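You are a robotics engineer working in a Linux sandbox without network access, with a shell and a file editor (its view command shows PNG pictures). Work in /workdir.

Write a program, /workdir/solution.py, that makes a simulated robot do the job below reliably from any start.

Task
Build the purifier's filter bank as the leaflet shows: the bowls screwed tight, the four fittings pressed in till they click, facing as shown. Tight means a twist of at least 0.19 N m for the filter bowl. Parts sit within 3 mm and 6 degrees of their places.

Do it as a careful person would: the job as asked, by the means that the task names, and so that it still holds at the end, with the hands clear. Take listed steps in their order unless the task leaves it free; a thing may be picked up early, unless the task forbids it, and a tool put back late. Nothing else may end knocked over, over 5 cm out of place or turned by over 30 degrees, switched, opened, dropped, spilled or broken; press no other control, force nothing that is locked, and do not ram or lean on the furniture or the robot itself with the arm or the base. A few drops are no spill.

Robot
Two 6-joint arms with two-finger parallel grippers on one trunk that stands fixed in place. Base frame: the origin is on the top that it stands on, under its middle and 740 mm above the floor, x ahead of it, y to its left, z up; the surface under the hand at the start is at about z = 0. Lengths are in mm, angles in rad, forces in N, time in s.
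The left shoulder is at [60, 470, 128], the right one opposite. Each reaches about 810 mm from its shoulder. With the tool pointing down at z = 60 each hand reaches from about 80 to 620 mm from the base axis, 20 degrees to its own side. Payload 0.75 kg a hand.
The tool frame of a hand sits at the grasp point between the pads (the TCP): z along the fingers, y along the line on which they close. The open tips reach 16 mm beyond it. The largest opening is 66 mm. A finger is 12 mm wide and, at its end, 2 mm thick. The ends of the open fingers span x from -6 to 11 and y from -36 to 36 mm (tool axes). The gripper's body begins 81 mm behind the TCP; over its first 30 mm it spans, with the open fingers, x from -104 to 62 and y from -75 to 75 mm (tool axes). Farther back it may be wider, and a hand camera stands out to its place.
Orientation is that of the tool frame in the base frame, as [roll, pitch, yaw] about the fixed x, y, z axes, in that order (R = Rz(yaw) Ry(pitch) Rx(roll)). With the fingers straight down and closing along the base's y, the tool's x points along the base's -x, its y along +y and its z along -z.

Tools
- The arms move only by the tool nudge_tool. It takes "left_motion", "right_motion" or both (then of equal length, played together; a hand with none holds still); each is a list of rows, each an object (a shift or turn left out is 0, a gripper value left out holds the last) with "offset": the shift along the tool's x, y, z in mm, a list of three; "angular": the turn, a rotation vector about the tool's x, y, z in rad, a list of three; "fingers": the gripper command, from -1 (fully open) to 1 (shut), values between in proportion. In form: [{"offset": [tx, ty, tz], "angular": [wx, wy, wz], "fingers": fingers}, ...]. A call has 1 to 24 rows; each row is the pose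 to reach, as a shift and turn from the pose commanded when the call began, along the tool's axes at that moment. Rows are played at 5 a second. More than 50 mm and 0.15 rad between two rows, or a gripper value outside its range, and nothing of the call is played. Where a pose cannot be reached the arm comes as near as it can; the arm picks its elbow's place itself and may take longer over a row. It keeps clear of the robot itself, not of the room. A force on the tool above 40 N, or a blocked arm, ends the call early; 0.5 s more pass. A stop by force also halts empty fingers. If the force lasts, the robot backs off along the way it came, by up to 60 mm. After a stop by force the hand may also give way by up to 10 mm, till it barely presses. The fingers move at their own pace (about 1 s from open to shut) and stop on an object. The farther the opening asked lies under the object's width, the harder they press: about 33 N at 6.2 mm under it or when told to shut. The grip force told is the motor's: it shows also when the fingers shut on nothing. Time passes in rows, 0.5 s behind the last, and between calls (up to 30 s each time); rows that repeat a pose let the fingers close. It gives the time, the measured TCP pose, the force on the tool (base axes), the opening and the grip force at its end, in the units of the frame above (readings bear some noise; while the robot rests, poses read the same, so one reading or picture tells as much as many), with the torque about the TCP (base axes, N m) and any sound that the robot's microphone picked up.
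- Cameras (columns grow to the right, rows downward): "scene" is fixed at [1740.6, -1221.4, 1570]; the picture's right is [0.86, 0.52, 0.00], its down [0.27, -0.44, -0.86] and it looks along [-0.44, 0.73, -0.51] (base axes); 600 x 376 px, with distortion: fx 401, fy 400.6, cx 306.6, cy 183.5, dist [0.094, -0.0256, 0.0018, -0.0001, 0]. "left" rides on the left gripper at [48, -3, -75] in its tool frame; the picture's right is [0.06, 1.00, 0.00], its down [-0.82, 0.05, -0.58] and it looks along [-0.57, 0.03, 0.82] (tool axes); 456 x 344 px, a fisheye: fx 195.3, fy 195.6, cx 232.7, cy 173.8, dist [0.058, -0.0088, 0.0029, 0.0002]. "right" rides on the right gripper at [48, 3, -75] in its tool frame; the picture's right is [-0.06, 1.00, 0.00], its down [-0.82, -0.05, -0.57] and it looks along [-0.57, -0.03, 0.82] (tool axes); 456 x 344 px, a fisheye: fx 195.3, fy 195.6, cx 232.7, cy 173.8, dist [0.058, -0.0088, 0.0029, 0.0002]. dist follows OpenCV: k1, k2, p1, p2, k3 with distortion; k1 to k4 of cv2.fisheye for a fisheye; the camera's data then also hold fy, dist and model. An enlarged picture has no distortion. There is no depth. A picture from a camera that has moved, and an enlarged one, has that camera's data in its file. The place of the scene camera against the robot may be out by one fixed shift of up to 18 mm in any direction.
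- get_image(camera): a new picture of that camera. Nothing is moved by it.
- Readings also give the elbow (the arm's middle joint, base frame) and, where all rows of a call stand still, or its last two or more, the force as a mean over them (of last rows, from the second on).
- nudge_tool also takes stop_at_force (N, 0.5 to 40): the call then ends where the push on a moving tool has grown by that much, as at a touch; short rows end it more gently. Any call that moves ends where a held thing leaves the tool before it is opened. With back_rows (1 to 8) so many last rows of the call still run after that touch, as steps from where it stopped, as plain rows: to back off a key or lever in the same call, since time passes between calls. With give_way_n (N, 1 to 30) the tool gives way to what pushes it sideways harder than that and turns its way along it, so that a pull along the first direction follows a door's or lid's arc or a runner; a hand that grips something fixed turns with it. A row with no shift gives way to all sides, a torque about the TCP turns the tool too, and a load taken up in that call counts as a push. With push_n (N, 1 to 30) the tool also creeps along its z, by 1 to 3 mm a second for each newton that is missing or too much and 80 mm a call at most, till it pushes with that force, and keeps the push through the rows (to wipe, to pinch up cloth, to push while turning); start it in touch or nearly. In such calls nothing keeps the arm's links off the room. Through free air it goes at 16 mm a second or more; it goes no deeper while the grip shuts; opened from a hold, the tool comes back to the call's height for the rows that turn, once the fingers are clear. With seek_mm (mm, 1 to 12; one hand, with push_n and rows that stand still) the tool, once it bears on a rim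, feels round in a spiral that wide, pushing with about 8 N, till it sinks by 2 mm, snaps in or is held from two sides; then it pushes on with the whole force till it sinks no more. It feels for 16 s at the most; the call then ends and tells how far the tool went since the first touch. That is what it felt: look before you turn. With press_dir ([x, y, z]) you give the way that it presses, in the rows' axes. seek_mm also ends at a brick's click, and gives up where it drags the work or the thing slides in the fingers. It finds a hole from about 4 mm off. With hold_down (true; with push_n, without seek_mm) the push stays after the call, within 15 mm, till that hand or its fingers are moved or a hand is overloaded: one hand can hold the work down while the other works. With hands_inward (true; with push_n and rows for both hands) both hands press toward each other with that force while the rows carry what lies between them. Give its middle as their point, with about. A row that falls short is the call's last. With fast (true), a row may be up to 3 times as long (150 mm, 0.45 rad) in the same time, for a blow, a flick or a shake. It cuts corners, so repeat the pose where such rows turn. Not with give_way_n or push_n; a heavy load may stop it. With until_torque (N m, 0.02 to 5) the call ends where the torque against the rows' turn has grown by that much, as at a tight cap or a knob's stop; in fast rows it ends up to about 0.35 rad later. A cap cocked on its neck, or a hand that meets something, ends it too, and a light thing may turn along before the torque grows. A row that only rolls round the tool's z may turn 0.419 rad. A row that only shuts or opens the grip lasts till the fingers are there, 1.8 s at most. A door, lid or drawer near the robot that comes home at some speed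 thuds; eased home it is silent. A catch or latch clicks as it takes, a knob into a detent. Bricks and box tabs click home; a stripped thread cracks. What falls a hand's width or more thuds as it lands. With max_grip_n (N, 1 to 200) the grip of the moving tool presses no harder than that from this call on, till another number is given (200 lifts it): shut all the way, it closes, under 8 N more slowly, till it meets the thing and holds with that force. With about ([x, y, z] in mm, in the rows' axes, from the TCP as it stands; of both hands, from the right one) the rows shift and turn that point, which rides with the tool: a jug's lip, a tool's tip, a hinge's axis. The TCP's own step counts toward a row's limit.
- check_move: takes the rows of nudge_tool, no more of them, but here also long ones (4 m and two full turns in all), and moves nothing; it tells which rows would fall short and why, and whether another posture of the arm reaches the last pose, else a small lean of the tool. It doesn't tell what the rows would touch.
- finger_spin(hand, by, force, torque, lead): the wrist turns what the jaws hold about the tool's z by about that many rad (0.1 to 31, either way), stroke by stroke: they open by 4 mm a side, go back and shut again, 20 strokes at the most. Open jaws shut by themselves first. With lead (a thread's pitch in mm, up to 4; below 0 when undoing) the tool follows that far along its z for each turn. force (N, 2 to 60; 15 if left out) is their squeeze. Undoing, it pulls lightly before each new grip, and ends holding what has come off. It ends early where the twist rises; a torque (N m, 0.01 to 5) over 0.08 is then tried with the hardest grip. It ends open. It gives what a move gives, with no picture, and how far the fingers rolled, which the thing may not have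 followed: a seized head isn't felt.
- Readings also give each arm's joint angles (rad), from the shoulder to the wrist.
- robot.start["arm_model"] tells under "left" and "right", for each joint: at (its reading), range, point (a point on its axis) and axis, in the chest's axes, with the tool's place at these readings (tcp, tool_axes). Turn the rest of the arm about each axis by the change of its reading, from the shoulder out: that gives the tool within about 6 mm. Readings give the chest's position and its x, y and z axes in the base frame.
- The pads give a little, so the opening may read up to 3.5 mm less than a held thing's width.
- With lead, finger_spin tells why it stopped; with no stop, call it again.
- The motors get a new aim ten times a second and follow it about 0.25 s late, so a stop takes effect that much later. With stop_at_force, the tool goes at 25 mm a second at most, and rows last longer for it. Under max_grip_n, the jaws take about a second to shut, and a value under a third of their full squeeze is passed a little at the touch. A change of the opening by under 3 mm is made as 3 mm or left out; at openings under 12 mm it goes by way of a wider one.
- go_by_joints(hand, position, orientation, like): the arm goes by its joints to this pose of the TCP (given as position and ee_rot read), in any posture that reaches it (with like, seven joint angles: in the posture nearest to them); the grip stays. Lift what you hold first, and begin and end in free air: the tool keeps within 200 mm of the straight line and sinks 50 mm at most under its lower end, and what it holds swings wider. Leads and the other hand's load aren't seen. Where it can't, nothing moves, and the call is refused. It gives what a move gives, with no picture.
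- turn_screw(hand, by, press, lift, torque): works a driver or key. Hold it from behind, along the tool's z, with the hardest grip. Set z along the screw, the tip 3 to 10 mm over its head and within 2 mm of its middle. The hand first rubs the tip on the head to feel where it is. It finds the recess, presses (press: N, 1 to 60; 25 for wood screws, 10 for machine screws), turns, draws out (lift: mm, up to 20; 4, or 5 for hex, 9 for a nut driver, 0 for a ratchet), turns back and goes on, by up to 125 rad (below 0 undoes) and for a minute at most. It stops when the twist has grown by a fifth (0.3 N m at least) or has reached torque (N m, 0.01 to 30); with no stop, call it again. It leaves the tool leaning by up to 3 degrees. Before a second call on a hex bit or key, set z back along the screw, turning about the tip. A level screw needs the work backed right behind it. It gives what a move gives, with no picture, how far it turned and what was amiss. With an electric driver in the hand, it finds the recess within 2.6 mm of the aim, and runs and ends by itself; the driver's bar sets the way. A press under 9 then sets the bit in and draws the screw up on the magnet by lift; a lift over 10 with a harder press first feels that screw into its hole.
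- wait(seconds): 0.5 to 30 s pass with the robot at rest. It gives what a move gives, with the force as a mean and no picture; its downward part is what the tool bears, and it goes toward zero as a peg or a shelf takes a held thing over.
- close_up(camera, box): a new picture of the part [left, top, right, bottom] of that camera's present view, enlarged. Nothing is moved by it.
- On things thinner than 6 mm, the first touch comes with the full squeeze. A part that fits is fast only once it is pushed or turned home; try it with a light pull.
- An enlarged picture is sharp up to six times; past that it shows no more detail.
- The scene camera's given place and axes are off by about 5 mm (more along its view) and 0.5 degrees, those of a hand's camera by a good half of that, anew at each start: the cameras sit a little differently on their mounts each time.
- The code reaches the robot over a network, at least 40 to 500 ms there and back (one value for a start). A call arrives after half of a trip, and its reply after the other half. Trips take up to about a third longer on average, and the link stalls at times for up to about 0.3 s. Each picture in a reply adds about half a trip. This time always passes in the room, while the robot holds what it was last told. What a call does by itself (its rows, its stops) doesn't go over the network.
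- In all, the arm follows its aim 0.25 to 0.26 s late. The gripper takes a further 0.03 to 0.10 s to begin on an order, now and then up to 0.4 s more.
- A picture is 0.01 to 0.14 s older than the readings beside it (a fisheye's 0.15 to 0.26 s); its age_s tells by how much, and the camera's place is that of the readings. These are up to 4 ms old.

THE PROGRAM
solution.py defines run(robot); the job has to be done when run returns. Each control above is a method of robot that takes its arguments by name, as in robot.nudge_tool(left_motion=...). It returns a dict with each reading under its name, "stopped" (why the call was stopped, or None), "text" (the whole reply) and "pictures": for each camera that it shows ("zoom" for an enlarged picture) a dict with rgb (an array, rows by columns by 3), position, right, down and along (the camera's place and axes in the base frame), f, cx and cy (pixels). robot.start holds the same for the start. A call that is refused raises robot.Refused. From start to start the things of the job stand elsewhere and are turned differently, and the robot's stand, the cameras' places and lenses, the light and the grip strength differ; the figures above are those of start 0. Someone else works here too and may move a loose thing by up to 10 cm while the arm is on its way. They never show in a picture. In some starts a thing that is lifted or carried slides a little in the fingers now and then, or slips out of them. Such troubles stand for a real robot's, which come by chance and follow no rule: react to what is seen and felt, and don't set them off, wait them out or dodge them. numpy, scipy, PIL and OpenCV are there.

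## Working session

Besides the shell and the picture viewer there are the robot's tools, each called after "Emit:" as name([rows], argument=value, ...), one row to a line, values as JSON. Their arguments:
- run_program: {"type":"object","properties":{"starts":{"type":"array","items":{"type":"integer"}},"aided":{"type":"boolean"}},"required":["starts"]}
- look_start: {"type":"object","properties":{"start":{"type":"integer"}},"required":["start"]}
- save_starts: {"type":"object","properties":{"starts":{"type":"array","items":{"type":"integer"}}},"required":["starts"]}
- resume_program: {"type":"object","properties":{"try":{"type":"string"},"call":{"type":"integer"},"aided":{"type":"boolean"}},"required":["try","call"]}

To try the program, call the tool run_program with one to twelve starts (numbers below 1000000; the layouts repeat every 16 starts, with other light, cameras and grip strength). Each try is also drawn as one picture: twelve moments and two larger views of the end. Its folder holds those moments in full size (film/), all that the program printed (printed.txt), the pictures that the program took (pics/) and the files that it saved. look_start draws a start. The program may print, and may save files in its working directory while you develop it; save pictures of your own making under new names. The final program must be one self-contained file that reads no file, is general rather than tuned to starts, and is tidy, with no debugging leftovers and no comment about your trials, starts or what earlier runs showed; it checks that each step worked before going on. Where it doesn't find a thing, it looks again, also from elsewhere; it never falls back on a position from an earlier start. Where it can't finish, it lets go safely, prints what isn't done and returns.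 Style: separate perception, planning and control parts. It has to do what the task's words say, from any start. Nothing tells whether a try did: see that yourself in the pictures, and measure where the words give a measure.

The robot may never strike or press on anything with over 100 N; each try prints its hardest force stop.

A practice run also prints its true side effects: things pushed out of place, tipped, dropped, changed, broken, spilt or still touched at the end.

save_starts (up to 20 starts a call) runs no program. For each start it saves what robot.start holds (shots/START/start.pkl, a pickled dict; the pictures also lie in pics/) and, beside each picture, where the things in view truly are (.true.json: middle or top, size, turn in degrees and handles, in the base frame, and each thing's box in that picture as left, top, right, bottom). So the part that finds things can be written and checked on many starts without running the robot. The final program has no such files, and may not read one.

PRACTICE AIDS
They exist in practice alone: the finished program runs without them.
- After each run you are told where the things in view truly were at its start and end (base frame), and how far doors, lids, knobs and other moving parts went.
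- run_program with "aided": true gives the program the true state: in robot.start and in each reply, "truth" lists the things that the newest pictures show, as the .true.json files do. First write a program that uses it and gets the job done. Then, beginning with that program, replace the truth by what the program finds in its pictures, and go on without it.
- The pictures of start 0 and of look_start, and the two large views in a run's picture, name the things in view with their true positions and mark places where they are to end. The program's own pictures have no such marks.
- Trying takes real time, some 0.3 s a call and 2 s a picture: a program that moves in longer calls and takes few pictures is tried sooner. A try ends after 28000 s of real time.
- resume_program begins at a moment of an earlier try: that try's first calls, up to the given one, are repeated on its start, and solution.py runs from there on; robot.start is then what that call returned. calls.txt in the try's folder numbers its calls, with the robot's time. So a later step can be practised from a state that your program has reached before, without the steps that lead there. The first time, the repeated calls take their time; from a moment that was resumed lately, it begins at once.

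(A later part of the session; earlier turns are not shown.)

```bash
cd /workdir; cat src/24_things.py src/70_scout.py
```

```text
# --------------------------------------------------------------------------------------
# The head, the leaflet and the parts
# --------------------------------------------------------------------------------------

# The head's frame has its origin on the table, x toward the ports and y from IN to OUT.
SOCKETS = [(-17.0, y) for y in (-82.0, 0.0, 82.0)]
PORTS = [(46.1, y) for y in (-123.0, -41.0, 41.0, 123.0)]
DECK, COLLAR_TOP, PEG_TOP, PORT_TOP, TUBE_TOP, CAP_TOP = 24.0, 40.0, 47.0, 38.2, 121.0, 127.0
WALL_X, WALL_TOP = -66.5, 47.0
TRAY_TOP, TRAY_RIM, HOLDER_FLOOR = 4.0, 13.0, 6.0
LOOSE = 31.0   # the height of the foot of a fitting or bowl that stands loosely on its seat
PERCH = 117.5  # that of a seal that has just been set onto its tube


def head_shape():
    shape = Shape(spots=[(x, y, DECK) for x in (20, 55) for y in (-82, 0, 82)])
    shape.line((62.5, -135, DECK), (62.5, 135, DECK))
    shape.block((-66, 66), (-150, 150), (0, DECK)).block((WALL_X - 2, WALL_X + 2), (-150, 150), (0, WALL_TOP))
    for xy in SOCKETS:
        shape.rim(COLLAR_TOP, 32.8, xy).rim(COLLAR_TOP, 27.55, xy).pillar(DECK, COLLAR_TOP, 32.8, xy)
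        shape.rim(PEG_TOP, 3.75, xy).wall(38, 44, 5.54, xy).solid(DECK, PEG_TOP - 1.5, 5.5, xy)
    for xy in PORTS:
        shape.rim(PORT_TOP, 4.87, xy).rim(PORT_TOP, 10.35, xy).solid(DECK, PORT_TOP, 10.35, xy)
    return shape


def leaflet_shape():
    """A board that leans back from its front edge, which is the frame's y axis, over a flat base."""
    board = np.array([[0, -210, 1], [0, 210, 1], [-133, 210, 269], [-133, -210, 269]], float)
    back = np.array([[-193, -210, 1], [-193, 210, 1]], float)
    shape = Shape(blocks=[np.vstack([board, back])], spots=list(0.93 * board + 0.07 * board.mean(0)), spacing=14.0)
    for a, b in zip([*board, *back], [*np.roll(board, 1, axis=0), *board[:2]]):
        shape.line(a, b)
    return shape


def sleeve(height, radius, bore, chamfer):
    """A hollow cylinder whose bore is chamfered at both ends."""
    shape = Shape().wall(1, height - 1, radius).solid(chamfer + 0.3, height - chamfer - 0.3, radius - 0.1)
    return shape.rim(0.5, radius).rim(height - 0.5, radius).rim(chamfer, bore).rim(height - chamfer, bore)


def bowl_shape():
    shape = Shape().rim(0, 25.6).wall(1, 15, 25.6).rim(15, 29).rim(19, 29).wall(72, 107, 26.1)
    shape.grain = [point for z in (27, 40, 53, 66) for point in circle(Z * z, Z, 22, 7)]
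    shape.spots = [point for z in (33, 70, 102) for point in circle(Z * z, Z, 20, 6)]
    return shape.rim(108, 26.1).rim(112, 22.2).solid(1, 107, 25.4).solid(15.3, 18.7, 28.8).pillar(0, 111, 26)


def stem():
    return Shape(spacing=3.0).drum((0, 0, 1), (0, 0, 12), 4.4)


def elbow_shape():
    """An elbow whose branch points along x."""
    shape = stem().drum((0, 0, 12.7), (0, 0, 36), 8.0).rim(38, 6.0).drum((21.4, 0, 29), (23.1, 0, 29), 6.05)
    root, end = np.array([[4.0, 0, 29], [20.5, 0, 29]])
    shape.rims += [(end, X, 7.5), (end + 2.6 * X, X, 2.9)]
    shape.walls.append((root, end, 7.5))
    shape.solids.append((root, end - 0.3 * X, 7.4))
    return shape


def gauge_shape():
    """A gauge whose dial faces along x."""
    shape = stem().drum((-6.7, 0, 42), (8.3, 0, 42), 19.0).solid(12, 24, 6.4)
    shape.rims.append((np.array([-8.8, 0, 42]), X, 17.05))
    return shape


@dataclass(eq=False)
class Kind:
    """A kind of thing. A part's frame has its origin at the middle of its foot, z up."""

    name: str
    shape: Shape
    colour: str
    height: float = 0.0
    radius: float = 100.0
    grasps: list = ()
    entries: tuple = ()      # the heights at which its foot passes onto or into something
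    home: float = 0.0        # the height of its foot in its seat
    push: float = 0.0        # the most force in N with which it is pressed home
    facing: float = None     # the yaw that it has in its seat, unless it is round
    clicks: bool = False
    reversible: bool = False

    @property
    def middle(self):
        return Z * self.height / 2

    def alike(self, pose):
        """The poses that cannot be told from this one."""
        ends = [pose]
        if self.reversible and pose.axis[2] < 0.7:
            ends.append(pose @ Pose(2 * self.middle, turn(X * np.pi)))
        yaws = np.arange(-180, 180, 10) * DEG if self.facing is None else [0.0]
        return [end @ upright((0, 0, 0), yaw) for end in ends for yaw in yaws]

    def faces_right(self, pose, tolerance=25 * DEG):
        return self.facing is None or abs(wrap(pose.yaw - self.facing)) < tolerance

    def lying(self, level):
        """The poses in which it can lie along x on a level surface, its middle over the origin."""
        rolls = [0.0] if self.facing is None else [self.facing, self.facing + np.pi]
        return [Pose((-self.height / 2, 0, level + self.radius), turn(Y * np.pi / 2) @ turn(Z * roll))
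                for roll in rolls if self.height > 2 * self.radius]


STEEP, SLANTED = (5, 15, 25, 33, 40), (5, 15, 25, 35, 45, 55)


def long_grasps(height, width, top, lying_pad):
    """Grasps near the top of a long part, and across its middle for when it lies."""
    return (grasps((0, 0, top), width, [0], SLANTED + (-25, -45), 4.0)
            + grasps((0, 0, 0.45 * height), width, [0], (-90, 90, -105, 105), lying_pad, cost=-3.0))


def cartridge(name, colour):
    return Kind(f"{name} cartridge", sleeve(79, 19, 9.75, 1.55), colour, 79, 19, long_grasps(79, 38, 64, 2.0),
                (TUBE_TOP,), 34.3, 25.0, reversible=True)


def fitting(name, shape, colour, height, radius, ways, facing):
    return Kind(name, shape, colour, height, radius, ways, (PORT_TOP,), 26.0, 34.0, facing, clicks=True)


WALL_GRASPS = [grasp for y in (-138, -122, -108, 108, 122, 138)
               for skew in (0, -15, 15) for grasp in grasps((WALL_X, y, 40), 4, [skew - 90 * np.sign(y)],
                                                            (-25, -10, 5, 15, 25, 35), 8.0, cost=abs(skew) / 30)]
ELBOW_GRASPS = (grasps((1, 0, 29), 16, (0, 180), (-40, -25, -10) + SLANTED, 6.0, 16.5)
                + grasps((7.5, 0, 29), 31, (-90, 90), (-45, 15, 45), 9.0, 16.5, 2.0))
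GAUGE_GRASPS = (grasps((0, 0, 45), 17, (-90, 90), (-40, -25, -10) + SLANTED, 6.0)
                + grasps((0, 0, 42), 38, (0, 180), (-45, -10) + SLANTED[:-1], 9.0, cost=0.3)
                + rim_grasps((0, 0, 42), 38, (90, 100, 110, 120), (15, 25, 35, 45, 50), 9.5, 0.6))
STOPPER_GRASPS = grasps((0, 0, 24), 18, [0], SLANTED + (40, 50, -15, -40, -45, -50), 8.0, 16.5)
# A seal is carried by its wall. It is tight on its tube: it is slid down by its rim, which
# keeps it square, and if need be pressed home with the fingertips.
SEAL_GRASPS = [grasp for y, lean in product((-12.1, 12.1), STEEP)
               for grasp in grasps((0.11 * lean, y, 7), 7.8, [0], [lean], above=4.3)]
SEAL_SLIDES, SEAL_PRESSES = corner_grasps((-1.5, 0, 3.2), 32), corner_grasps((0.8, 0, 9.3), 23)

HEAD = Kind("filter head", head_shape(), "white", grasps=WALL_GRASPS)
LEAFLET = Kind("leaflet", leaflet_shape(), "white")
HOLDER, PEG = Shape().drum((0, 0, -2), (0, 0, 12.3), 9.0), Shape().solid(0, 22, 5.5)
TUBE = Kind("core tube", sleeve(96, 8.9, 5.85, 0.8), "grey", 96, 9, long_grasps(96, 18, 80, 9.0),
            (PEG_TOP,), 25.0, 15.0, reversible=True)
SEAL = Kind("rubber seal", sleeve(9.3, 16, 9.6, 1.35), "red", 9.3, 16, SEAL_GRASPS,
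            (TUBE_TOP,), 25.0, 34.0, reversible=True)
SEDIMENT, CARBON, MINERAL = cartridge("sediment", "white"), cartridge("carbon", "black"), cartridge("mineral", "blue")
CAP = Kind("end cap", Shape().drum((0, 0, 0.3), (0, 0, 12.75), 17).rim(14, 15.8), "green", 14, 17,
           grasps((0, 0, 9), 34, [0], STEEP, above=3.5), (TUBE_TOP,), 113.3, 25.0)
BOWL = Kind("filter bowl", bowl_shape(), "clear", 112, 26, long_grasps(112, 53, 96, 2.0), (CAP_TOP, COLLAR_TOP), 25.0)
INLET = fitting("blue inlet elbow", elbow_shape(), "blue", 38, 8, ELBOW_GRASPS, -np.pi / 2)
OUTLET = fitting("yellow outlet elbow", elbow_shape(), "yellow", 38, 8, ELBOW_GRASPS, np.pi / 2)
GAUGE = fitting("pressure gauge", gauge_shape(), "black", 61, 8.5, GAUGE_GRASPS, 0.0)
STOPPER = fitting("red stopper", stem().drum((0, 0, 12), (0, 0, 28.7), 9.0).rim(30, 7.8), "red", 30, 9,
                  STOPPER_GRASPS, None)

TRAYS = [(TUBE, SEAL, INLET, OUTLET, GAUGE, STOPPER), (SEDIMENT, CARBON, MINERAL, CAP, BOWL)]   # left, right
# The leaflet's steps. Within a step the seat that is farthest from the parts' tray comes first.
STEPS = ([(TUBE, xy) for xy in SOCKETS] + [(SEAL, xy) for xy in SOCKETS]
         + list(zip((MINERAL, CARBON, SEDIMENT), SOCKETS[::-1]))
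         + [(CAP, xy) for xy in SOCKETS[::-1]] + [(BOWL, xy) for xy in SOCKETS[::-1]]
         + [(INLET, PORTS[0]), (OUTLET, PORTS[3]), (GAUGE, PORTS[1]), (STOPPER, PORTS[2])])


@dataclass(eq=False)
class Part:
    """One part. Its pose is in the base frame while it is loose, in the head's while it is on
    a seat, and None while it is held or not found; then it is likely to be near some point. It is
    done once it was felt and seen to be home."""

    kind: Kind
    pose: Pose = None
    seat: tuple = None
    done: bool = False
    near: np.ndarray = None

    def accept(self, tolerance):
        """Counts it as done if it faces the right way and is no more than so far over its home."""
        self.done = self.pose.p[2] < self.kind.home + tolerance and self.kind.faces_right(self.pose, 4 * DEG)
        if self.done:
            self.pose = upright((*self.seat, self.kind.home), self.pose.yaw)


@dataclass
class Load:
    """A held part, its pose in the tool's frame, and its width between the jaws."""

    part: Part
    hold: Pose
    width: float


class World:
    """Where everything is believed to be."""

    def __init__(self):
        self.head, self.leaflet = None, None
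        self.parts = [Part(kind) for kind, _ in STEPS]
        self.holders = []     # the pegs and holders on the trays
        self.clearings = []   # the middles of the trays

    def pose_of(self, part):
        return self.head @ part.pose if part.seat else part.pose

    def set(self, part, pose, seat=None):
        part.pose, part.seat = self.head.inverse() @ pose if seat else pose, seat

    @staticmethod
    def lose(part, near):
        part.pose, part.seat, part.done, part.near = None, None, False, near

    def part_on(self, seat, kind):
        return next((part for part in self.parts if part.seat == seat and part.kind is kind), None)

    def body_of(self, part):
        return Body(part.kind.shape, self.pose_of(part))

    def part_bodies(self, but=None):
        return [self.body_of(part) for part in self.parts if part.pose and part is not but] + self.holders

    def fixtures(self):
        return [Body(kind.shape, pose) for kind, pose in ((HEAD, self.head), (LEAFLET, self.leaflet)) if pose]

    def bodies(self, but=None):
        return self.fixtures() + self.part_bodies(but)

    def with_head_at(self, pose):
        moved = copy(self)
        moved.head = pose
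        return moved
# ======================================================================================
# Skills: getting about and looking
# ======================================================================================

# The views of the head from which an arm is calibrated: distance, heading, lean and roll.
CALIBRATION_VIEWS = [(230, 0.5, 0.15, 0.2), (190, 0.7, 0.55, 0.0), (190, 0.0, 0.75, 0.6),
                     (130, -0.3, 0.3, -0.3), (130, -0.1, 0.1, 0.9), (130, 0.6, 0.3, -0.6)]
SPARE_VIEWS = [(250, 0.0, 0.3, 0.0), (200, 0.4, 0.4, 0.5), (160, 0.2, 0.5, -0.4), (160, 0.3, 0.2, 0.4)]
HEAD_GUESS = upright((460, 0, 0))
HEAD_CORNERS = [(x, y, COLLAR_TOP) for x in (-55, 60) for y in (-135, 135)]
TRAY_PLACES = [(400, 260), (560, 260), (560, 450), (400, 470)]
SEARCH_PLACES = [(x, y, 0) for x in (330, 470, 610) for y in range(-600, 601, 200)]


class Scout:
    """Takes the hands to where they have to be, and looks through their cameras."""

    def __init__(self, world, arms):
        self.world, self.arms = world, arms
        self.planner, self.tracker = Planner(world, arms), Tracker(world)

    # -- getting about -------------------------------------------------------------------

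    def transfer(self, arm, goal, opening=None):
        arm.follow(self.planner.path(arm, goal, opening or 0), rest=2, opening=opening)
        if not arm.in_step:
            arm.travel(goal)

    def park(self, arm):
        if np.linalg.norm(arm.tool.p - parking(arm).p) > 40:
            self.transfer(arm, parking(arm))

    def go(self, arm, goal, opening=None):
        """Takes one hand to a pose, with the other one out of its way."""
        self.park(self.planner.other(arm))
        self.transfer(arm, goal, opening)

    def go_to_see(self, arm, target, *way):
        """Points a hand at a target, if there is room for that."""
        tool = viewpoint(arm, target, *way)
        if self.planner.room().clearance(arm, tool, FULL_OPENING, load=arm.load) < 7:
            return False
        with suppress(Trouble):
            self.go(arm, tool, None if arm.load else FULL_OPENING)
            return True
        return False

    # -- the first look round ------------------------------------------------------------

    def calibrate(self):
        """Finds the head, and from several views of it the errors of both arms."""
        sightings = []
        for arm in self.arms:
            arm.travel(Pose((350, arm.sign * 430, 300), tool_axes(0, 0.1)))
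        for arm in self.arms:
            count = 0
            for way in CALIBRATION_VIEWS + SPARE_VIEWS:
                if count < len(CALIBRATION_VIEWS):
                    count += self.sight_head(arm, way, sightings, count)
            if count < 4:
                raise Trouble(f"the {arm.side} hand does not find the filter head")
            arm.move(Pose((350, arm.sign * 330, 280), tool_axes(-arm.sign * 0.4, 0.2)))

    def sight_head(self, arm, way, sightings, count):
        head = self.world.head or HEAD_GUESS
        arm.move(viewpoint(arm, head.at(Z * COLLAR_TOP), *way), rest=2)
        view = arm.look(head.at(HEAD_CORNERS), 15 if count else 45)
        body, fit = uncertain(HEAD.shape, head, 4, 4, 4, 0.02, 0.02, 0.02), Fit()
        if count >= 2:
            fit = fit_body(view, body, (), (14, 10, 6, 4, 3))
        if not is_met(fit, 0.55):
            body, fit = find_head(view) or (body, fit)
        if not is_met(fit, 0.5):
            return False
        sightings.append(Sighting.of(arm.model, view.q, view, body, fit))
        guess = self.world.head or upright(body.pose.p * [1, 1, 0], body.pose.yaw)
        self.world.head = calibrate([other.model for other in self.arms], sightings, guess)[0]
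        note('calib', arm.side, fit.count, round(fit.share, 2), self.world.head.p, round(self.world.head.yaw / DEG, 1))  #dev
        return True

    def survey(self):
        """Looks at the leaflet and over both trays."""
        views = {}
        for arm in self.arms:
            tools = [Pose((420, arm.sign * 330, 300), tool_axes(-arm.sign * 1.9, 0.55))]
            tools += [viewpoint(arm, np.array([x, arm.sign * y, 0.0]), 290) for x, y in TRAY_PLACES]
            views[arm] = [self.wide_view(arm, tool) for tool in tools]
            arm.move(parking(arm), speed=Arm.FAST)
        self.tracker.find_leaflet([view for arm in self.arms for view in views[arm][:2]])
        for lean in (0.4, 0.7):
            if not self.world.leaflet:
                tools = [Pose((480, arm.sign * 280, 320), tool_axes(-arm.sign * 2.1, lean)) for arm in self.arms]
                self.tracker.find_leaflet([self.wide_view(arm, tool) for arm, tool in zip(self.arms, tools)])
        if not self.world.leaflet:
            raise Trouble("the leaflet is not found, so the arms cannot keep clear of it")
        for arm, kinds in zip(self.arms, TRAYS):
            parts = [part for part in self.world.parts if part.kind in kinds]
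            area = np.sort([[260, arm.sign * 100], [700, arm.sign * 620]], axis=0)
            self.tracker.find_parts(views[arm], parts, area, True)
        self.tracker.note_trays()

    @staticmethod
    def wide_view(arm, tool):
        arm.move(tool, speed=230, rest=2)
        return arm.look()

    # -- looking again -------------------------------------------------------------------

    def hunt(self, part):
        """Searches for a missing part, beginning where it is likely to be."""
        near = np.array([470, 330 if part.kind in TRAYS[0] else -400, 0]) if part.near is None else part.near
        places = sorted(SEARCH_PLACES, key=lambda place: np.linalg.norm((place - near)[:2]))
        for place in np.array([near * [1, 1, 0], *places], float):
            arm, views = self.arms[int(place[1] < 0)], []
            for way in ((-0.3, 0.2, 0.0), (0.5, 0.2, 0.5), (0.1, 0.1, 0.0), (0.8, 0.4, 0.0)):
                if len(views) < 2 and self.go_to_see(arm, place, 270, *way):
                    views.append(arm.look())
            if views:
                self.tracker.find_parts(views, [part], [place[:2] - 130, place[:2] + 130], False)
            if part.pose:
                return
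        raise Hopeless(f"the {part.kind.name} is not found")

    def see_head(self, arm, seat=(0, 0)):
        """The head's pose as an arm sees it round a seat."""
        near = np.clip([(seat[0] + x, seat[1] + y, COLLAR_TOP) for x in (-85, 85) for y in (-95, 95)],
                       (-55, -140, 0), (65, 140, COLLAR_TOP))
        pose = self.tracker.follow_head(arm.look(self.world.head.at(near), 6), arm.load)
        pose = pose or self.tracker.follow_head(arm.look(), arm.load)
        if not pose:
            raise HeadLost("the filter head is not where it was")
        return pose

    def refind_head(self):
        """Looks for the head from above, first where it was and then all over."""
        for arm, way in product(self.arms, SPARE_VIEWS[:2]):
            if self.go_to_see(arm, self.world.head.at(Z * 90), *way):
                view = arm.look(self.world.head.at(HEAD_CORNERS), 45)
                if self.tracker.follow_head(view, arm.load):
                    return
                old, found = self.world.head, find_head(view)
                self.world.head = upright(found[0].pose.p * [1, 1, 0], found[0].pose.yaw) if found else old
                if found and self.tracker.follow_head(view, arm.load):
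                    return
                self.world.head = old
        raise Hopeless("the filter head is not found")

    def see_part(self, arm, part, height_spread=2.5):
        """Whether a part is where it is believed to be. The belief is refined if so."""
        head = self.see_head(arm, part.seat) if part.seat else None
        skin = self.world.pose_of(part).at(part.kind.shape.skin)
        view = arm.look(np.vstack([skin + Z * z * height_spread for z in (-2, 2)]), 14)
        if part.seat:
            return self.tracker.follow_seated(view, head, part, height_spread)
        return self.tracker.follow_loose(view, part)

    def confirm(self, arm, part):
        """Makes sure that a part is where it is believed to be, if need be from other sides."""
        if self.see_part(arm, part):
            return
        middle, looks = self.world.pose_of(part).at(part.kind.middle), 0
        for other, heading in product((arm, self.planner.other(arm)), (0.0, 0.7, -0.5)):
            if looks < 3 and self.go_to_see(other, middle, 110 + part.kind.height / 2, heading, 0.15):
                looks += 1
                if self.see_part(other, part, 20 if part.kind is SEAL and part.seat else 4):
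                    return
        if not part.seat:
            self.tracker.doubt(part)
        self.world.lose(part, middle)
        raise Trouble(f"the {part.kind.name} is not where it should be")

    def check_load(self, arm):
        """Sees how the held part lies in the hand."""
        load = arm.load
        seen = self.tracker.follow_load(arm.look((arm.tool @ load.hold).at(load.part.kind.shape.skin), 12), load)
        if not seen and not arm.grips(load.width):
            arm.load = None
            self.world.lose(load.part, arm.tool.p)
            raise Trouble(f"the {load.part.kind.name} has slipped out")
```

```bash
cd /workdir; cat dev/x_bowl.py; cat dev/opt.py; cat dev/recorder.py; cat runs/022_start5/out.txt | tail -40
```

```text
def experiment(j):
    w,sc,fit,pl=j.world,j.scout,j.fitter,j.planner
    seat=SOCKETS[0]; j.persist('bowl',lambda:bool(w.part_on(seat,BOWL)) or j.advance(BOWL,seat,True)); part=w.part_on(seat,BOWL)
    save_state()
    arm,grasp,first,last=pl.stroke(part); z=33.; head=w.head
    say('stroke',arm.side,round(np.arccos(-grasp.tool.axis[2])/DEG),round((first-last)/DEG))
    def tools(a,b,step,sink=0.):
        return [head@upright((*part.seat,z-sink),y)@grasp.tool for y in np.linspace(a,b,int(abs(b-a)/step)+2)]
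    sc.go(arm,backed(tools(first,first,1)[0]),FULL_OPENING); yaw=first; turned=0; top=0
    for n in range(8):
        head=sc.see_head(arm,seat); back=tools(yaw,first,.1); arm.move(back[0],speed=70); arm.follow([arm.model.readings(t) for t in back],rest=2)
        head=sc.see_head(arm,seat); s=tools(first,first,1)[0]; arm.settle(s,s.p,1.); arm.grip(0); yaw=first; log=[]; arm.link.sounds=''
        while yaw>last+.01 and top<26 and not arm.link.sounds:
            on=max(last,yaw-(25 if turned<780*DEG else 5)*DEG)
            force=8. if top==0 else 18.
            try: arm.press(tools(yaw,on,.09,1.)[1:],arm.tool.p,force)
            except Stopped as e: say('stopped'); top=99
            turned+=yaw-on; yaw=on; log.append(round(arm.twist,2))
            if top or arm.twist>.45 and turned>780*DEG:
                top+=1
                if top%3==1: sc.see_head(arm,seat)
                say('   at',round(turned/DEG),round(arm.twist,2),'lag deg',round(wrap((arm.tool@grasp.tool.inverse()).yaw-head.yaw-yaw)/DEG,1),'open',arm.opening,arm.reading('wrist_force'),arm.link.sounds)
        say('turned',round(turned/DEG),log,'F',arm.reading('wrist_force'),'off',head.local((arm.tool@grasp.tool.inverse()).p)-[*seat,0])
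        if top>=26 or arm.link.sounds: break
        arm.relax(); arm.grip(FULL_OPENING); z=max(25,z-3*(first-yaw)/2/np.pi)
    log=[]
    for n in range(12):
        on=yaw+6*DEG; arm.press(tools(yaw,on,.09,1.)[1:],arm.tool.p,12.); yaw=on; log.append(round(arm.twist,2))
    say('undo',log); arm.relax(); arm.grip(FULL_OPENING); arm.move(backed(arm.tool)); sc.confirm(arm,part)
OPT.update(RESUME='015_start5/state_238.pkl',EXPERIMENT=experiment)
OPT.update(RESUME='019_start5/state_441.pkl',MAX_TIME=1700)
import pickle, time, traceback, builtins
np.set_printoptions(suppress=True,linewidth=220,precision=1)
LOG=[]; OUT=open('out.txt','w'); ARMS=[]; VIEWS=[]; FITS=[]; T0=time.time(); NOW=[0.]
def say(*a):
    a=[str(x).replace("np.float64","").replace("array","") for x in a]
    builtins.print(f'[{len(LOG)} {NOW[0]:.0f}s]',*a,file=OUT,flush=True)
note=say
def print(*a):
    say('PRINT',*a)
    if not str(a[0]).startswith('While'): builtins.print(*a)
_call=Link.call
def _logged(self,name,**k):
    t=time.time(); r=_call(self,name,**k); NOW[0]=r.get('time',NOW[0])
    LOG.append((name,k,{a:b for a,b in r.items() if a not in('pictures','text')},{a.side:(a.commanded.p,a.commanded.R) for a in ARMS},time.time()-t))
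    if r.get('stopped'): say('STOPPED',name,r['stopped'])
    extra=[l for l in r['text'].split('\n') if l and not l.startswith(('time','left_','right_','chest','left joints','right joints','taken','stops so far','head pan')) and 'times; it has' not in l]
    if extra: say('TEXT',extra)
    return r
Link.call=_logged
_init=Arm.__init__
def _init2(self,*a,**k): _init(self,*a,**k); ARMS.append(self)
Arm.__init__=_init2
_look=Arm.look
def _look2(self,*a,**k):
    v=_look(self,*a,**k)
    VIEWS.append(dict(call=len(LOG),side=self.side,png=cv2.imencode('.png',v.rgb.astype(np.uint8))[1],f=v.f,cx=v.centre[0],cy=v.centre[1],p=v.pose.p,R=v.pose.R,q=v.q,tool=(v.tool.p,v.tool.R),opening=self.opening,truth=LOG[-1][2].get('truth')))
    v.index=len(VIEWS)-1
    return v
Arm.look=_look2
SHAPES={id(k.shape):k.name for k in (HEAD,LEAFLET,*LEAST_MATCH)}; SHAPES[id(HOLDER)]='HOLDER'; SHAPES[id(PEG)]='PEG'
_locate=locate
def locate(view,body,others=(),*a,**k):
    prior=body.pose; fit=_locate(view,body,others,*a,**k)
    FITS.append(dict(view=view.index,who=traceback.extract_stack(limit=2)[0].name,name=SHAPES.get(id(body.shape)),prior=(prior.p,prior.R),spread=body.spread,pose=(body.pose.p,body.pose.R),count=fit.count,share=fit.share,others=[(SHAPES.get(id(o.shape)),o.pose.p,o.pose.R) for o in others]))
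    return fit
def dump():
    pickle.dump(dict(log=LOG,views=VIEWS,fits=FITS,errors={a.side:a.model.errors for a in ARMS},mounts={a.side:(a.model.nominal_mount.p,a.model.nominal_mount.R) for a in ARMS}),open('log.pkl','wb'))
    say('real time',round(time.time()-T0),'cpu',round(time.process_time()),'pictures',len(VIEWS))
def tr(r,name): return [t for t in r['truth'] if t['name']==name]
# ---- states for resuming
OPT=dict(RESUME=None,STOP_AT=None,MAX_TIME=1e9,MAX_TROUBLES=1e9,PUT_BACK=True)
class Abort(BaseException): pass
JOB=[]
def _p(p): return None if p is None else (p.p,p.R)
def _u(p): return None if p is None else Pose(*p)
def save_state():
    j=JOB[0]; w=j.world; st=j.arms[0].link.robot.start
    pickle.dump(dict(start={k:v for k,v in st.items() if k!='truth'},head=_p(w.head),leaflet=_p(w.leaflet),parts=[(_p(p.pose),p.seat,p.done,p.near) for p in w.parts],
        holders=[(b.shape is PEG,_p(b.pose)) for b in w.holders],clearings=w.clearings,home=_p(j.home),working=_p(j.working_place),
        arms=[(a.model.errors,a.sag,_p(a.commanded),a.in_step) for a in j.arms]),open(f'state_{len(LOG)+OFFSET[0]}.pkl','wb'))
OFFSET=[0]
def note(*a):
    say(*a)
    if a[0] in ('MOVE','PUSH','stroke'): save_state()
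    if a[0]=='=== STEP':
        save_state()
        if OPT['STOP_AT'] and OPT['STOP_AT'] in ' '.join(map(str,a[1:])): raise Abort()
    if NOW[0]>OPT['MAX_TIME']: raise Abort()
_jinit=Job.__init__
def _jinit2(self,robot): _jinit(self,robot); JOB.append(self)
Job.__init__=_jinit2
class Proxy:
    def __init__(self,robot,start): self._r,self.start=robot,start
    def __getattr__(self,n): return getattr(self._r,n)
def resumed(robot,path):
    s=pickle.load(open('/workdir/runs/'+path,'rb')); j=Job(Proxy(robot,s['start'])); w=j.world
    OFFSET[0]=int(path.split('_')[-1].split('.')[0])
    w.head,w.leaflet,w.clearings,j.home,j.working_place=_u(s['head']),_u(s['leaflet']),s['clearings'],_u(s['home']),_u(s['working'])
    for p,(pose,seat,done,near) in zip(w.parts,s['parts']): p.pose,p.seat,p.done,p.near=_u(pose),seat,done,near
    w.holders=[Body(PEG if peg else HOLDER,_u(p)) for peg,p in s['holders']]
    for a,(e,sag,c,step) in zip(j.arms,s['arms']): a.model.errors,a.sag,a.commanded,a.in_step=e,sag,_u(c),step
    j.arms[0].link.call('wait',seconds=0.5)
    return j
def recorded(f):
    def g(robot):
        try:
            if OPT['RESUME']:
                j=resumed(robot,OPT['RESUME'])
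                if OPT.get('EXPERIMENT'): OPT['EXPERIMENT'](j)
                else:
                    try: j.work_through()
                    except (Trouble,Hopeless) as t: print(f'Giving up: {t}.')
                    j.tidy_up(); j.report()
            else: f(robot)
        except Abort: say('ABORTED')
        except Exception: say(traceback.format_exc()); builtins.print('EXCEPTION')
        dump()
    return g
[48 430s] turned 250 [0.06, 0.04, 0.06, 0.05, 0.08, 0.03, 0.1, 0.05, 0.05, 0.04] F [4.7, 7.2, 4.6] off [-0.4  1.  29.7]
[51 433s] head 13 99 0.89 [ 0.1  0.7  0.3 -0.   0.  -0.1]
[55 445s] head 14 152 0.76 [ 0.2 -0.8  0.2 -0.   0.   0.1]
[68 468s] turned 500 [0.07, 0.06, 0.03, 0.04, 0.05, 0.06, 0.03, 0.03, 0.04, 0.04] F [1.8, 2.2, 0.5] off [-0.6  0.7 28.4]
[71 470s] head 15 97 0.85 [-0.   0.4  0.6 -0.   0.  -0.1]
[75 483s] head 16 153 0.78 [-0.2 -0.6  0.7  0.   0.   0.2]
[89 507s] turned 750 [0.09, 0.07, 0.06, 0.06, 0.04, 0.08, 0.06, 0.06, 0.03, 0.08] F [6.9, 6.7, 8.6] off [-0.6  1.7 27.6]
[92 510s] head 17 98 0.87 [-0.2  0.1  0.5  0.   0.  -0.3]
[96 522s] head 18 153 0.78 [ 0.2 -0.3  0.4 -0.   0.   0. ]
[125 555s] head 19 80 0.91 [-0.5  0.2  0.4 -0.  -0.  -0.2]
[125 555s]    at 920 0.63 lag deg 2.7 open 52.7 [-0.6, -0.8, 3.7] 
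[126 556s]    at 925 0.36 lag deg 1.8 open 51.7 [1.4, 2.8, 10.7] 
[127 557s]    at 930 0.79 lag deg 3.3 open 51.3 [3.7, 2.4, 16.7] 
[129 558s] head 20 72 0.64 [ 8.9 -0.6  0.3 -0.   0.  -0. ]
[129 558s]    at 935 0.64 lag deg 2.5 open 51.3 [-0.8, -0.8, 7.6] 
[130 560s]    at 940 0.81 lag deg 3.4 open 51.3 [1.9, 2.0, 11.6] 
[131 561s]    at 945 0.63 lag deg 2.6 open 51.3 [4.2, 3.0, 14.7] 
[133 562s] head 21 119 0.33 [ 4.5 -2.4  0.1 -0.   0.  -0.6]
[133 562s] head 21 104 0.38 [20.  -8.1 -0.2 -0.   0.  -8.6]
[134 562s] head 22 83 0.3 [ 3.7 -1.6 -0.2  0.   0.   0.2]
[134 562s] head 22 77 0.53 [19.9 -4.   0.4  0.  -0.   4.9]
[134 562s]    at 950 0.78 lag deg 3.2 open 51.3 [5.1, 3.5, 17.2] 
[135 565s]    at 955 0.99 lag deg 3.8 open 51.3 [-2.8, -3.2, 12.3] 
[136 566s]    at 960 0.84 lag deg 3.3 open 51.3 [-1.1, -2.0, 12.8] 
[138 567s] head 23 102 0.27 [ 4.7 -4.6  0.   0.   0.  -1. ]
[138 567s] head 23 134 0.4 [ 19.2 -11.8   0.6   0.   -0.1  -7.9]
[139 567s] head 24 74 0.3 [ 5.8 -6.2 -0.2  0.   0.  -0.1]
[139 567s] head 24 94 0.39 [ 13.7 -13.6   0.1   0.    0.   -7.2]
[139 567s] Traceback (most recent call last):
  File "solution.py", line 2527, in g
    if OPT.get('EXPERIMENT'): OPT['EXPERIMENT'](j)
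                              ~~~~~~~~~~~~~~~~~^^^
  File "solution.py", line 2559, in experiment
    if top%3==1: sc.see_head(arm,seat)
                 ~~~~~~~~~~~^^^^^^^^^^
  File "solution.py", line 1966, in see_head
    raise HeadLost("the filter head is not where it was")
<run_path>.HeadLost: the filter head is not where it was

[139 567s] real time 582 cpu 8 pictures 25
```

```bash
cd /workdir; cat src/45_tracking.py src/22_hand.py; cat dev/fake.py
```

```text
# --------------------------------------------------------------------------------------
# Keeping the world up to date
# --------------------------------------------------------------------------------------

# The match from which on a search believes in a thing, in the order in which they are searched for.
LEAST_MATCH = {SEAL: 0.45, OUTLET: 0.14, INLET: 0.12, STOPPER: 0.3, CAP: 0.35, MINERAL: 0.38, CARBON: 0.38,
               TUBE: 0.38, GAUGE: 0.28, SEDIMENT: 0.4, BOWL: 0.2}
LEAFLET_AREA = [[200, -220], [440, 220]]


def rests(kind, as_laid_out):
    """The ways in which a kind of part may rest: as on its tray, or in any way."""
    yaws = [0] if kind.facing is None else kind.facing / DEG + np.arange(-20, 21 if as_laid_out else 340, 20)
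    found = [Rest(Pose(Z * (HOLDER_FLOOR if kind.clicks else TRAY_TOP)), np.array(yaws) * DEG)]
    if kind is BOWL or not as_laid_out:
        yaws = np.arange(0, 180 if kind.reversible else 360, 9 if kind.height > 70 else 20) * DEG
        found += [Rest(pose, yaws, 5.0 if kind.height > 70 else 3.5) for pose in kind.lying(TRAY_TOP / 2)]
    return found


def is_met(fit, share, count=20):
    return fit.count >= count and fit.share >= share


def shown(view, kind, pose):
    """How well a view bears out, by colour and edges, that a kind of thing has a pose."""
    return float(match([Clues(view)], kind, pose, np.zeros((1, 3)), 0.6)[0])


def is_seen(view, kind, body, fit):
    return is_met(fit, 0.3 if kind is BOWL else 0.4, 12) and shown(view, kind, body.pose) > (0.08 if kind is BOWL else 0.18)


class Tracker:
    """Brings the world up to date from views."""

    def __init__(self, world):
        self.world = world
        self.doubted = []    # the places at which a close look did not find a part
        self.phantoms = []   # those at which that happened twice

    def doubt(self, part):
        body = self.world.body_of(part)
        if any(np.linalg.norm(body.pose.p - point) < 10 for point in self.doubted):
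            self.phantoms.append(body)
        self.doubted.append(body.pose.p)

    def find_leaflet(self, views):
        clues = [Clues(view, self.world.bodies()) for view in views]
        found = search(clues, LEAFLET, [Rest(Pose(), np.arange(-30, 31, 4) * DEG, 9.0)], LEAFLET_AREA, least=0.3)
        note('leaflet', [(round(s, 2), p.p, round(p.yaw / DEG)) for s, p in found])  #dev
        self.world.leaflet = found[0][1] if found else None

    def find_parts(self, views, parts, area, as_laid_out):
        """Searches an area for missing parts."""
        clues = [Clues(view, self.world.bodies() + self.phantoms) for view in views]
        for kind, least in LEAST_MATCH.items():
            wanted = [part for part in parts if part.kind is kind]
            found = search(clues, kind, rests(kind, as_laid_out), area, len(wanted), least) if wanted else []
            if wanted: note('found', kind.name, len(wanted), [(round(s, 2), p.p.round(), round(p.axis[2], 1)) for s, p in found])  #dev
            for part, (_, pose) in zip(wanted, found):
                self.world.set(part, pose)

    def note_trays(self):
        """Takes the trays' pegs, holders and middles from the parts as they are laid out."""
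        world = self.world
        standing = [part for part in world.parts if part.pose and part.pose.axis[2] > 0.7]
        world.holders = [Body(HOLDER if part.kind.clicks else PEG, part.pose) for part in standing
                         if part.kind.clicks or part.kind is TUBE]
        rows = [[part.pose.p for part in standing if part.kind in kinds] for kinds in ((SEAL,), (SEDIMENT, CARBON, MINERAL))]
        world.clearings = [np.median(row, axis=0) for row in rows if row]

    def follow_head(self, view, load=None):
        """The head's pose as a view has it, which takes in the errors that the arm has there, or None."""
        world = self.world
        others = world.part_bodies() + ([Body(load.part.kind.shape, view.tool @ load.hold)] if load else [])
        for shift, yaw in ((3, 0.015), (12, 0.08)):
            body = uncertain(HEAD.shape, world.head, shift, shift, 1, 0.004, 0.004, yaw)
            fit = locate(view, body, others)
            note('head', view.index, fit.count, round(fit.share, 2), world.head.twist_to(body.pose) * [1, 1, 1, 57, 57, 57])  #dev
            if is_met(fit, 0.42, 40):
                world.head = upright(body.pose.p * [1, 1, 0], body.pose.yaw)
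                return body.pose
        return None

    def follow_loose(self, view, part):
        """Whether a part that rests on a tray or the table is still about where it was."""
        kind, lies = part.kind, part.pose.axis[2] < 0.7
        tilt, yaw = (0.02, 0.1) if lies else (0.01, 0.0 if kind.facing is None else 0.15)
        body = uncertain(kind.shape, part.pose, 4, 4, 1.5, tilt, tilt, yaw, frame=Pose(part.pose.at(kind.middle)))
        fit = locate(view, body, self.world.bodies(part))
        note('loose', kind.name, view.index, fit.count, round(fit.share, 2), part.pose.twist_to(body.pose) * [1, 1, 1, 57, 57, 57], 'match', round(shown(view, kind, body.pose), 2))  #dev
        if not is_seen(view, kind, body, fit):
            return False
        self.world.set(part, body.pose if lies else upright(body.pose.p, body.pose.yaw))
        return True

    def follow_seated(self, view, head, part, height_spread):
        """Whether a part is on its seat of the head as this arm sees that."""
        kind, prior = part.kind, head @ upright((*part.seat, part.pose.p[2]), part.pose.yaw)
        body = uncertain(kind.shape, prior, 0.6, 0.6, height_spread, 0.015, 0.015, 0.0 if kind.facing is None else 0.12)
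        others = [other for other in self.world.with_head_at(head).bodies(part) if kind is not BOWL or other.shape is HEAD.shape]
        fit = locate(view, body, others)
        note('seated', kind.name, view.index, fit.count, round(fit.share, 2), (head.inverse() @ body.pose).p - [*part.seat, 0], body.pose.axis[:2] * 57, 'yaw', round((head.inverse() @ body.pose).yaw / DEG, 1), 'match', round(shown(view, kind, body.pose), 2))  #dev
        if not is_seen(view, kind, body, fit):
            return False
        part.pose = head.inverse() @ body.pose
        return True

    def follow_load(self, view, load):
        """Whether a held part is in the hand, and how it lies there."""
        kind = load.part.kind
        for scale in (1, 3):
            body = uncertain(kind.shape, view.tool @ load.hold, 2.5 * scale, 0.6, 2.5 * scale, 0.02, 0.06 * scale, 0.02,
                             frame=view.tool @ Pose(Z * 5))
            fit = locate(view, body)
            hold = view.tool.inverse() @ body.pose
            note('load', kind.name, view.index, fit.count, round(fit.share, 2), load.hold.twist_to(hold) * [1, 1, 1, 57, 57, 57], 'match', round(shown(view, kind, body.pose), 2))  #dev
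            if is_seen(view, kind, body, fit) and kind.shape.contains(hold.local(PAD), 8):
                load.hold = hold
                return True
        return False


# --------------------------------------------------------------------------------------
# The hand, in the tool's frame
# --------------------------------------------------------------------------------------

FULL_OPENING = 66.0
# Sections of a finger: z, least and greatest x, and its inner and outer face beyond the opening.
FINGER = np.array([[15.5, -2.5, 7.5, 0.0, 2.0], [0.0, -9.0, 12.0, 1.3, 9.5], [-35.0, -24.0, 21.0, 4.3, 25.0],
                   [-50.0, -29.0, 30.0, 5.6, 29.0], [-60.0, -24.0, 26.0, 6.5, 29.0], [-75.0, -19.0, 22.0, 6.5, 29.0]])
TIP_X, TIP_Z, TIP_HALF_WIDTH = 2.5, 15.5, 5.0
PAD = np.array([TIP_X, 0.0, 8.0])
# Boxes round the rail, its plate, the two cameras and the wrist: the spans of x, y and z.
HAND_BOXES = [((-18, 18), (-75, 75), (-102, -75)), ((-32, 30), (-45, 45), (-104, -94)),
              ((37, 61), (-11, 11), (-94, -73)), ((-112, -58), (-22, 22), (-140, -96)),
              ((-38, 28), (-30, 30), (-200, -104))]


def finger_section(z, opening, side, grown=0.0, count=2):
    low, high, inner, outer = (np.interp(-z, -FINGER[:, 0], column) for column in FINGER.T[1:])
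    return np.array([[x, side * (opening / 2 + y), z] for x in np.linspace(low - grown, high + grown, count)
                     for y in (inner - grown, outer + grown)])


def finger_pieces(opening, grown=0.0):
    return [np.vstack([finger_section(z + grown, opening, side, grown) for z in pair])
            for side in (-1, 1) for pair in zip(FINGER[:-1, 0], FINGER[1:, 0])]


def box_points(spans, step):
    """Points on the faces of a box."""
    axes = [np.linspace(low, high, int((high - low) / step) + 2) for low, high in spans]
    grid = np.array(list(product(*axes)))
    return grid[((grid == grid.min(0)) | (grid == grid.max(0))).any(1)]


@lru_cache(None)
def hand_shape(opening):
    shape = Shape(blocks=finger_pieces(opening))
    for spans in HAND_BOXES:
        shape.block(*spans)
    return shape


@lru_cache(None)
def hand_points(opening):
    """Points on the hand, each with the room that it needs round it."""
    fingers = np.vstack([finger_section(z, opening, side, count=3 if z > -15 else 4)
                         for z in (15.5, 8, 0, -10, -20, -35, -50, -62) for side in (-1, 1)])
    body = np.vstack([box_points(spans, 17 if spans[2][0] > -150 else 34) for spans in HAND_BOXES])
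    points = np.vstack([fingers, body])
    return points, np.interp(-points[:, 2], [-12, 0, 70], [0, 0.7, 4])


@dataclass(eq=False)
class Grasp:
    """The tool's pose in a thing's frame, the thing's width between the jaws, and how poor a
    choice it is."""

    tool: Pose
    width: float
    cost: float = 0.0


def grasps(point, width, headings, leans, pad=3.0, above=-99.0, cost=0.0):
    """Grasps with level jaws that hold a point of a thing at z = pad of the tool, or nearer to the
    tips where these have to stay above some height of the thing. Angles are in degrees."""
    found = []
    for heading, lean in product(headings, leans):
        R, depth = tool_axes(heading * DEG, lean * DEG), pad
        if abs(lean) < 80:
            free = point[2] - above - TIP_HALF_WIDTH * abs(np.sin(lean * DEG))
            depth = max(pad, TIP_Z - free / np.cos(lean * DEG))
        awkward = ((abs(lean) - 15) / 40) ** 2 + 0.7 * (lean < 0)
        found.append(Grasp(Pose(point - R @ [TIP_X, 0, depth], R), width, cost + awkward))
    return found


def corner_grasps(point, width):
    """Leaning grasps in which the lowest corners of the fingertips lie beside a point."""
    return [Grasp(Pose(point - R @ (TIP_X + TIP_HALF_WIDTH, 0, TIP_Z), R), width, (lean / 25) ** 2)
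            for lean in (10, 16, 22, 28, 34, 40) for R in [tool_axes(0, lean * DEG)]]


def rim_grasps(point, width, headings, leans, pad, cost):
    """Grasps across a cylinder that lies along x, for which the jaws need not be level."""
    found = []
    for heading, lean, side in product(headings, leans, (1, -1)):
        fingers = tool_axes(heading * DEG, lean * DEG)[:, 2]
        jaws = side * unit(np.cross(X, fingers))
        R = np.array([np.cross(jaws, fingers), jaws, fingers]).T
        found.append(Grasp(Pose(point - R @ [TIP_X, 0, pad], R), width, cost + (lean / 60) ** 2))
    return found
"""runs the whole job against a kinematic fake: fake.py start.."""
import sys,time,pickle,types,os
sys.path[:0]=['/workdir','/workdir/dev']
import lib
from lib import *
from tools import load
np.set_printoptions(suppress=True,linewidth=200,precision=1)
class Fake:
    class Refused(Exception): pass
    def __init__(s,k):
        s.start=load(k); s.r=dict(s.start); s.t=0; s.calls=0; s.pics=0; s.least={}
        s.kin={d:Kinematics(np.add(s.start['chest position'],s.start['arm_model'][d]['point'][1])) for d in ('left','right')}
        s.cmd={d:Pose(s.r[d+'_position'],Rotation.from_euler('xyz',s.r[d+'_ee_rot']).as_matrix()) for d in s.kin}
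        s.q={d:s.kin[d].inverse(s.cmd[d]) for d in s.kin}
    def to(s,d,pose):
        s.cmd[d]=pose; aim=s.kin[d].inverse(pose)+Arm.SAG
        assert s.kin[d].stretch(pose)<604,('reach',s.kin[d].stretch(pose))
        s.q[d]=np.clip(s.q[d],aim-Arm.BAND,aim+Arm.BAND); p=s.kin[d].forward(s.q[d])
        s.r[d+'_position']=p.p; s.r[d+'_ee_rot']=Rotation.from_matrix(p.R).as_euler('xyz')
    def reply(s,dt): s.t+=dt; s.calls+=1; s.r.update(stopped=None,time=s.t); return dict(s.r)
    def go_by_joints(s,hand,position,orientation): s.to(hand,Pose(position,Rotation.from_euler('xyz',orientation).as_matrix())); return s.reply(2)
    def nudge_tool(s,**k):
        for d in s.kin:
            base=s.cmd[d]; last=base
            for row in k.get(d+'_motion',[]):
                p=base@Pose(row['offset'],turn(row['angular'])); tw=last.twist_to(p); last=p
                assert np.linalg.norm(tw[:3])<50 and np.linalg.norm(tw[3:])<.15
                s.to(d,p); n=len(k[d+'_motion'])
                if 'fingers' in row: s.r[d+'_grip_width']=33*(1-row['fingers']) or s.width-1.3
        return s.reply(.8+.2*n)
def main(k):
    robot=Fake(k); job=Job(robot); w=job.world; d=pickle.load(open(f'/workdir/dev/world{k}.pkl','rb')); sc=job.scout
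    def calib():
        w.head=Pose(*d['head'])
        for a in job.arms: a.travel(parking(a))
    def survey():
        w.leaflet=Pose(*d['leaflet'])
        for n,p,R in d['parts']: next(x for x in w.parts if x.kind.name==n and x.pose is None).pose=Pose(p,R)
        sc.tracker.note_trays()
    def pic(r):
        def f(*a,**k): robot.pics+=1; robot.t+=.5; return r(*a)
        return f
    sc.calibrate=calib; sc.survey=survey; sc.see_head=pic(lambda *a:w.head); sc.see_part=pic(lambda *a:True); sc.check_load=pic(lambda *a:None)
    take=job.fitter.take; tighten=job.fitter.tighten; count=[0]
    def take2(m,s): robot.width=m.grasp.width; take(m,s)
    def tighten2(p): robot.width=53; count[0]=0; tighten(p); p.done=True
    job.fitter.take=take2; job.fitter.tighten=tighten2
    def twist(self): count[0]+=1; return .5 if count[0]>46 else .1
    Arm.twist=property(twist)
    def push(self,goal,most): self.lower(goal); return True
    Descent.push=push
    down=job.fitter.push_down
    def down2(m): robot.width=32; down(m); m.part.done=True; m.part.pose=upright((*m.part.seat,25))
    job.fitter.push_down=down2
    path=job.planner.path
    def path2(arm,goal,op):
        qs=path(arm,goal,op); room=job.planner.room_with_other_arm(arm)
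        c=[room.clearance(arm,arm.model.tool(q),max(op,arm.opening),load=arm.load) for q in qs]
        if min(c)<min(c[0],c[-1],12)-1.5 or min(c)<3 or len(qs)>45: print('   path',arm.side,len(qs),'clear',round(min(c),1),round(c[0],1),round(c[-1],1),last[0])
        return qs
    job.planner.path=path2; last=[None]
    def note(*a):
        if a[0].startswith('==='): last[0]=a[1:3]
        if VERB and a[0].startswith(('MOVE','slide','===','stroke','PUSH')) or a[0] in('MOVE','PUSH') and a[1]>5 or a[0].startswith('slide'): print(last[0],*a)
    lib.note=note; t=time.time()
    try: job.build()
    except (Trouble,Hopeless) as e: print('GIVE UP',last[0],e)
    job.tidy_up(); job.report(); print(k,'sim',round(robot.t),'calls',robot.calls,'pics',robot.pics,'cpu',round(time.time()-t),flush=True)
for k in sys.argv[1:]:
    VERB=k.endswith('v'); main(int(k.strip('v')))
```

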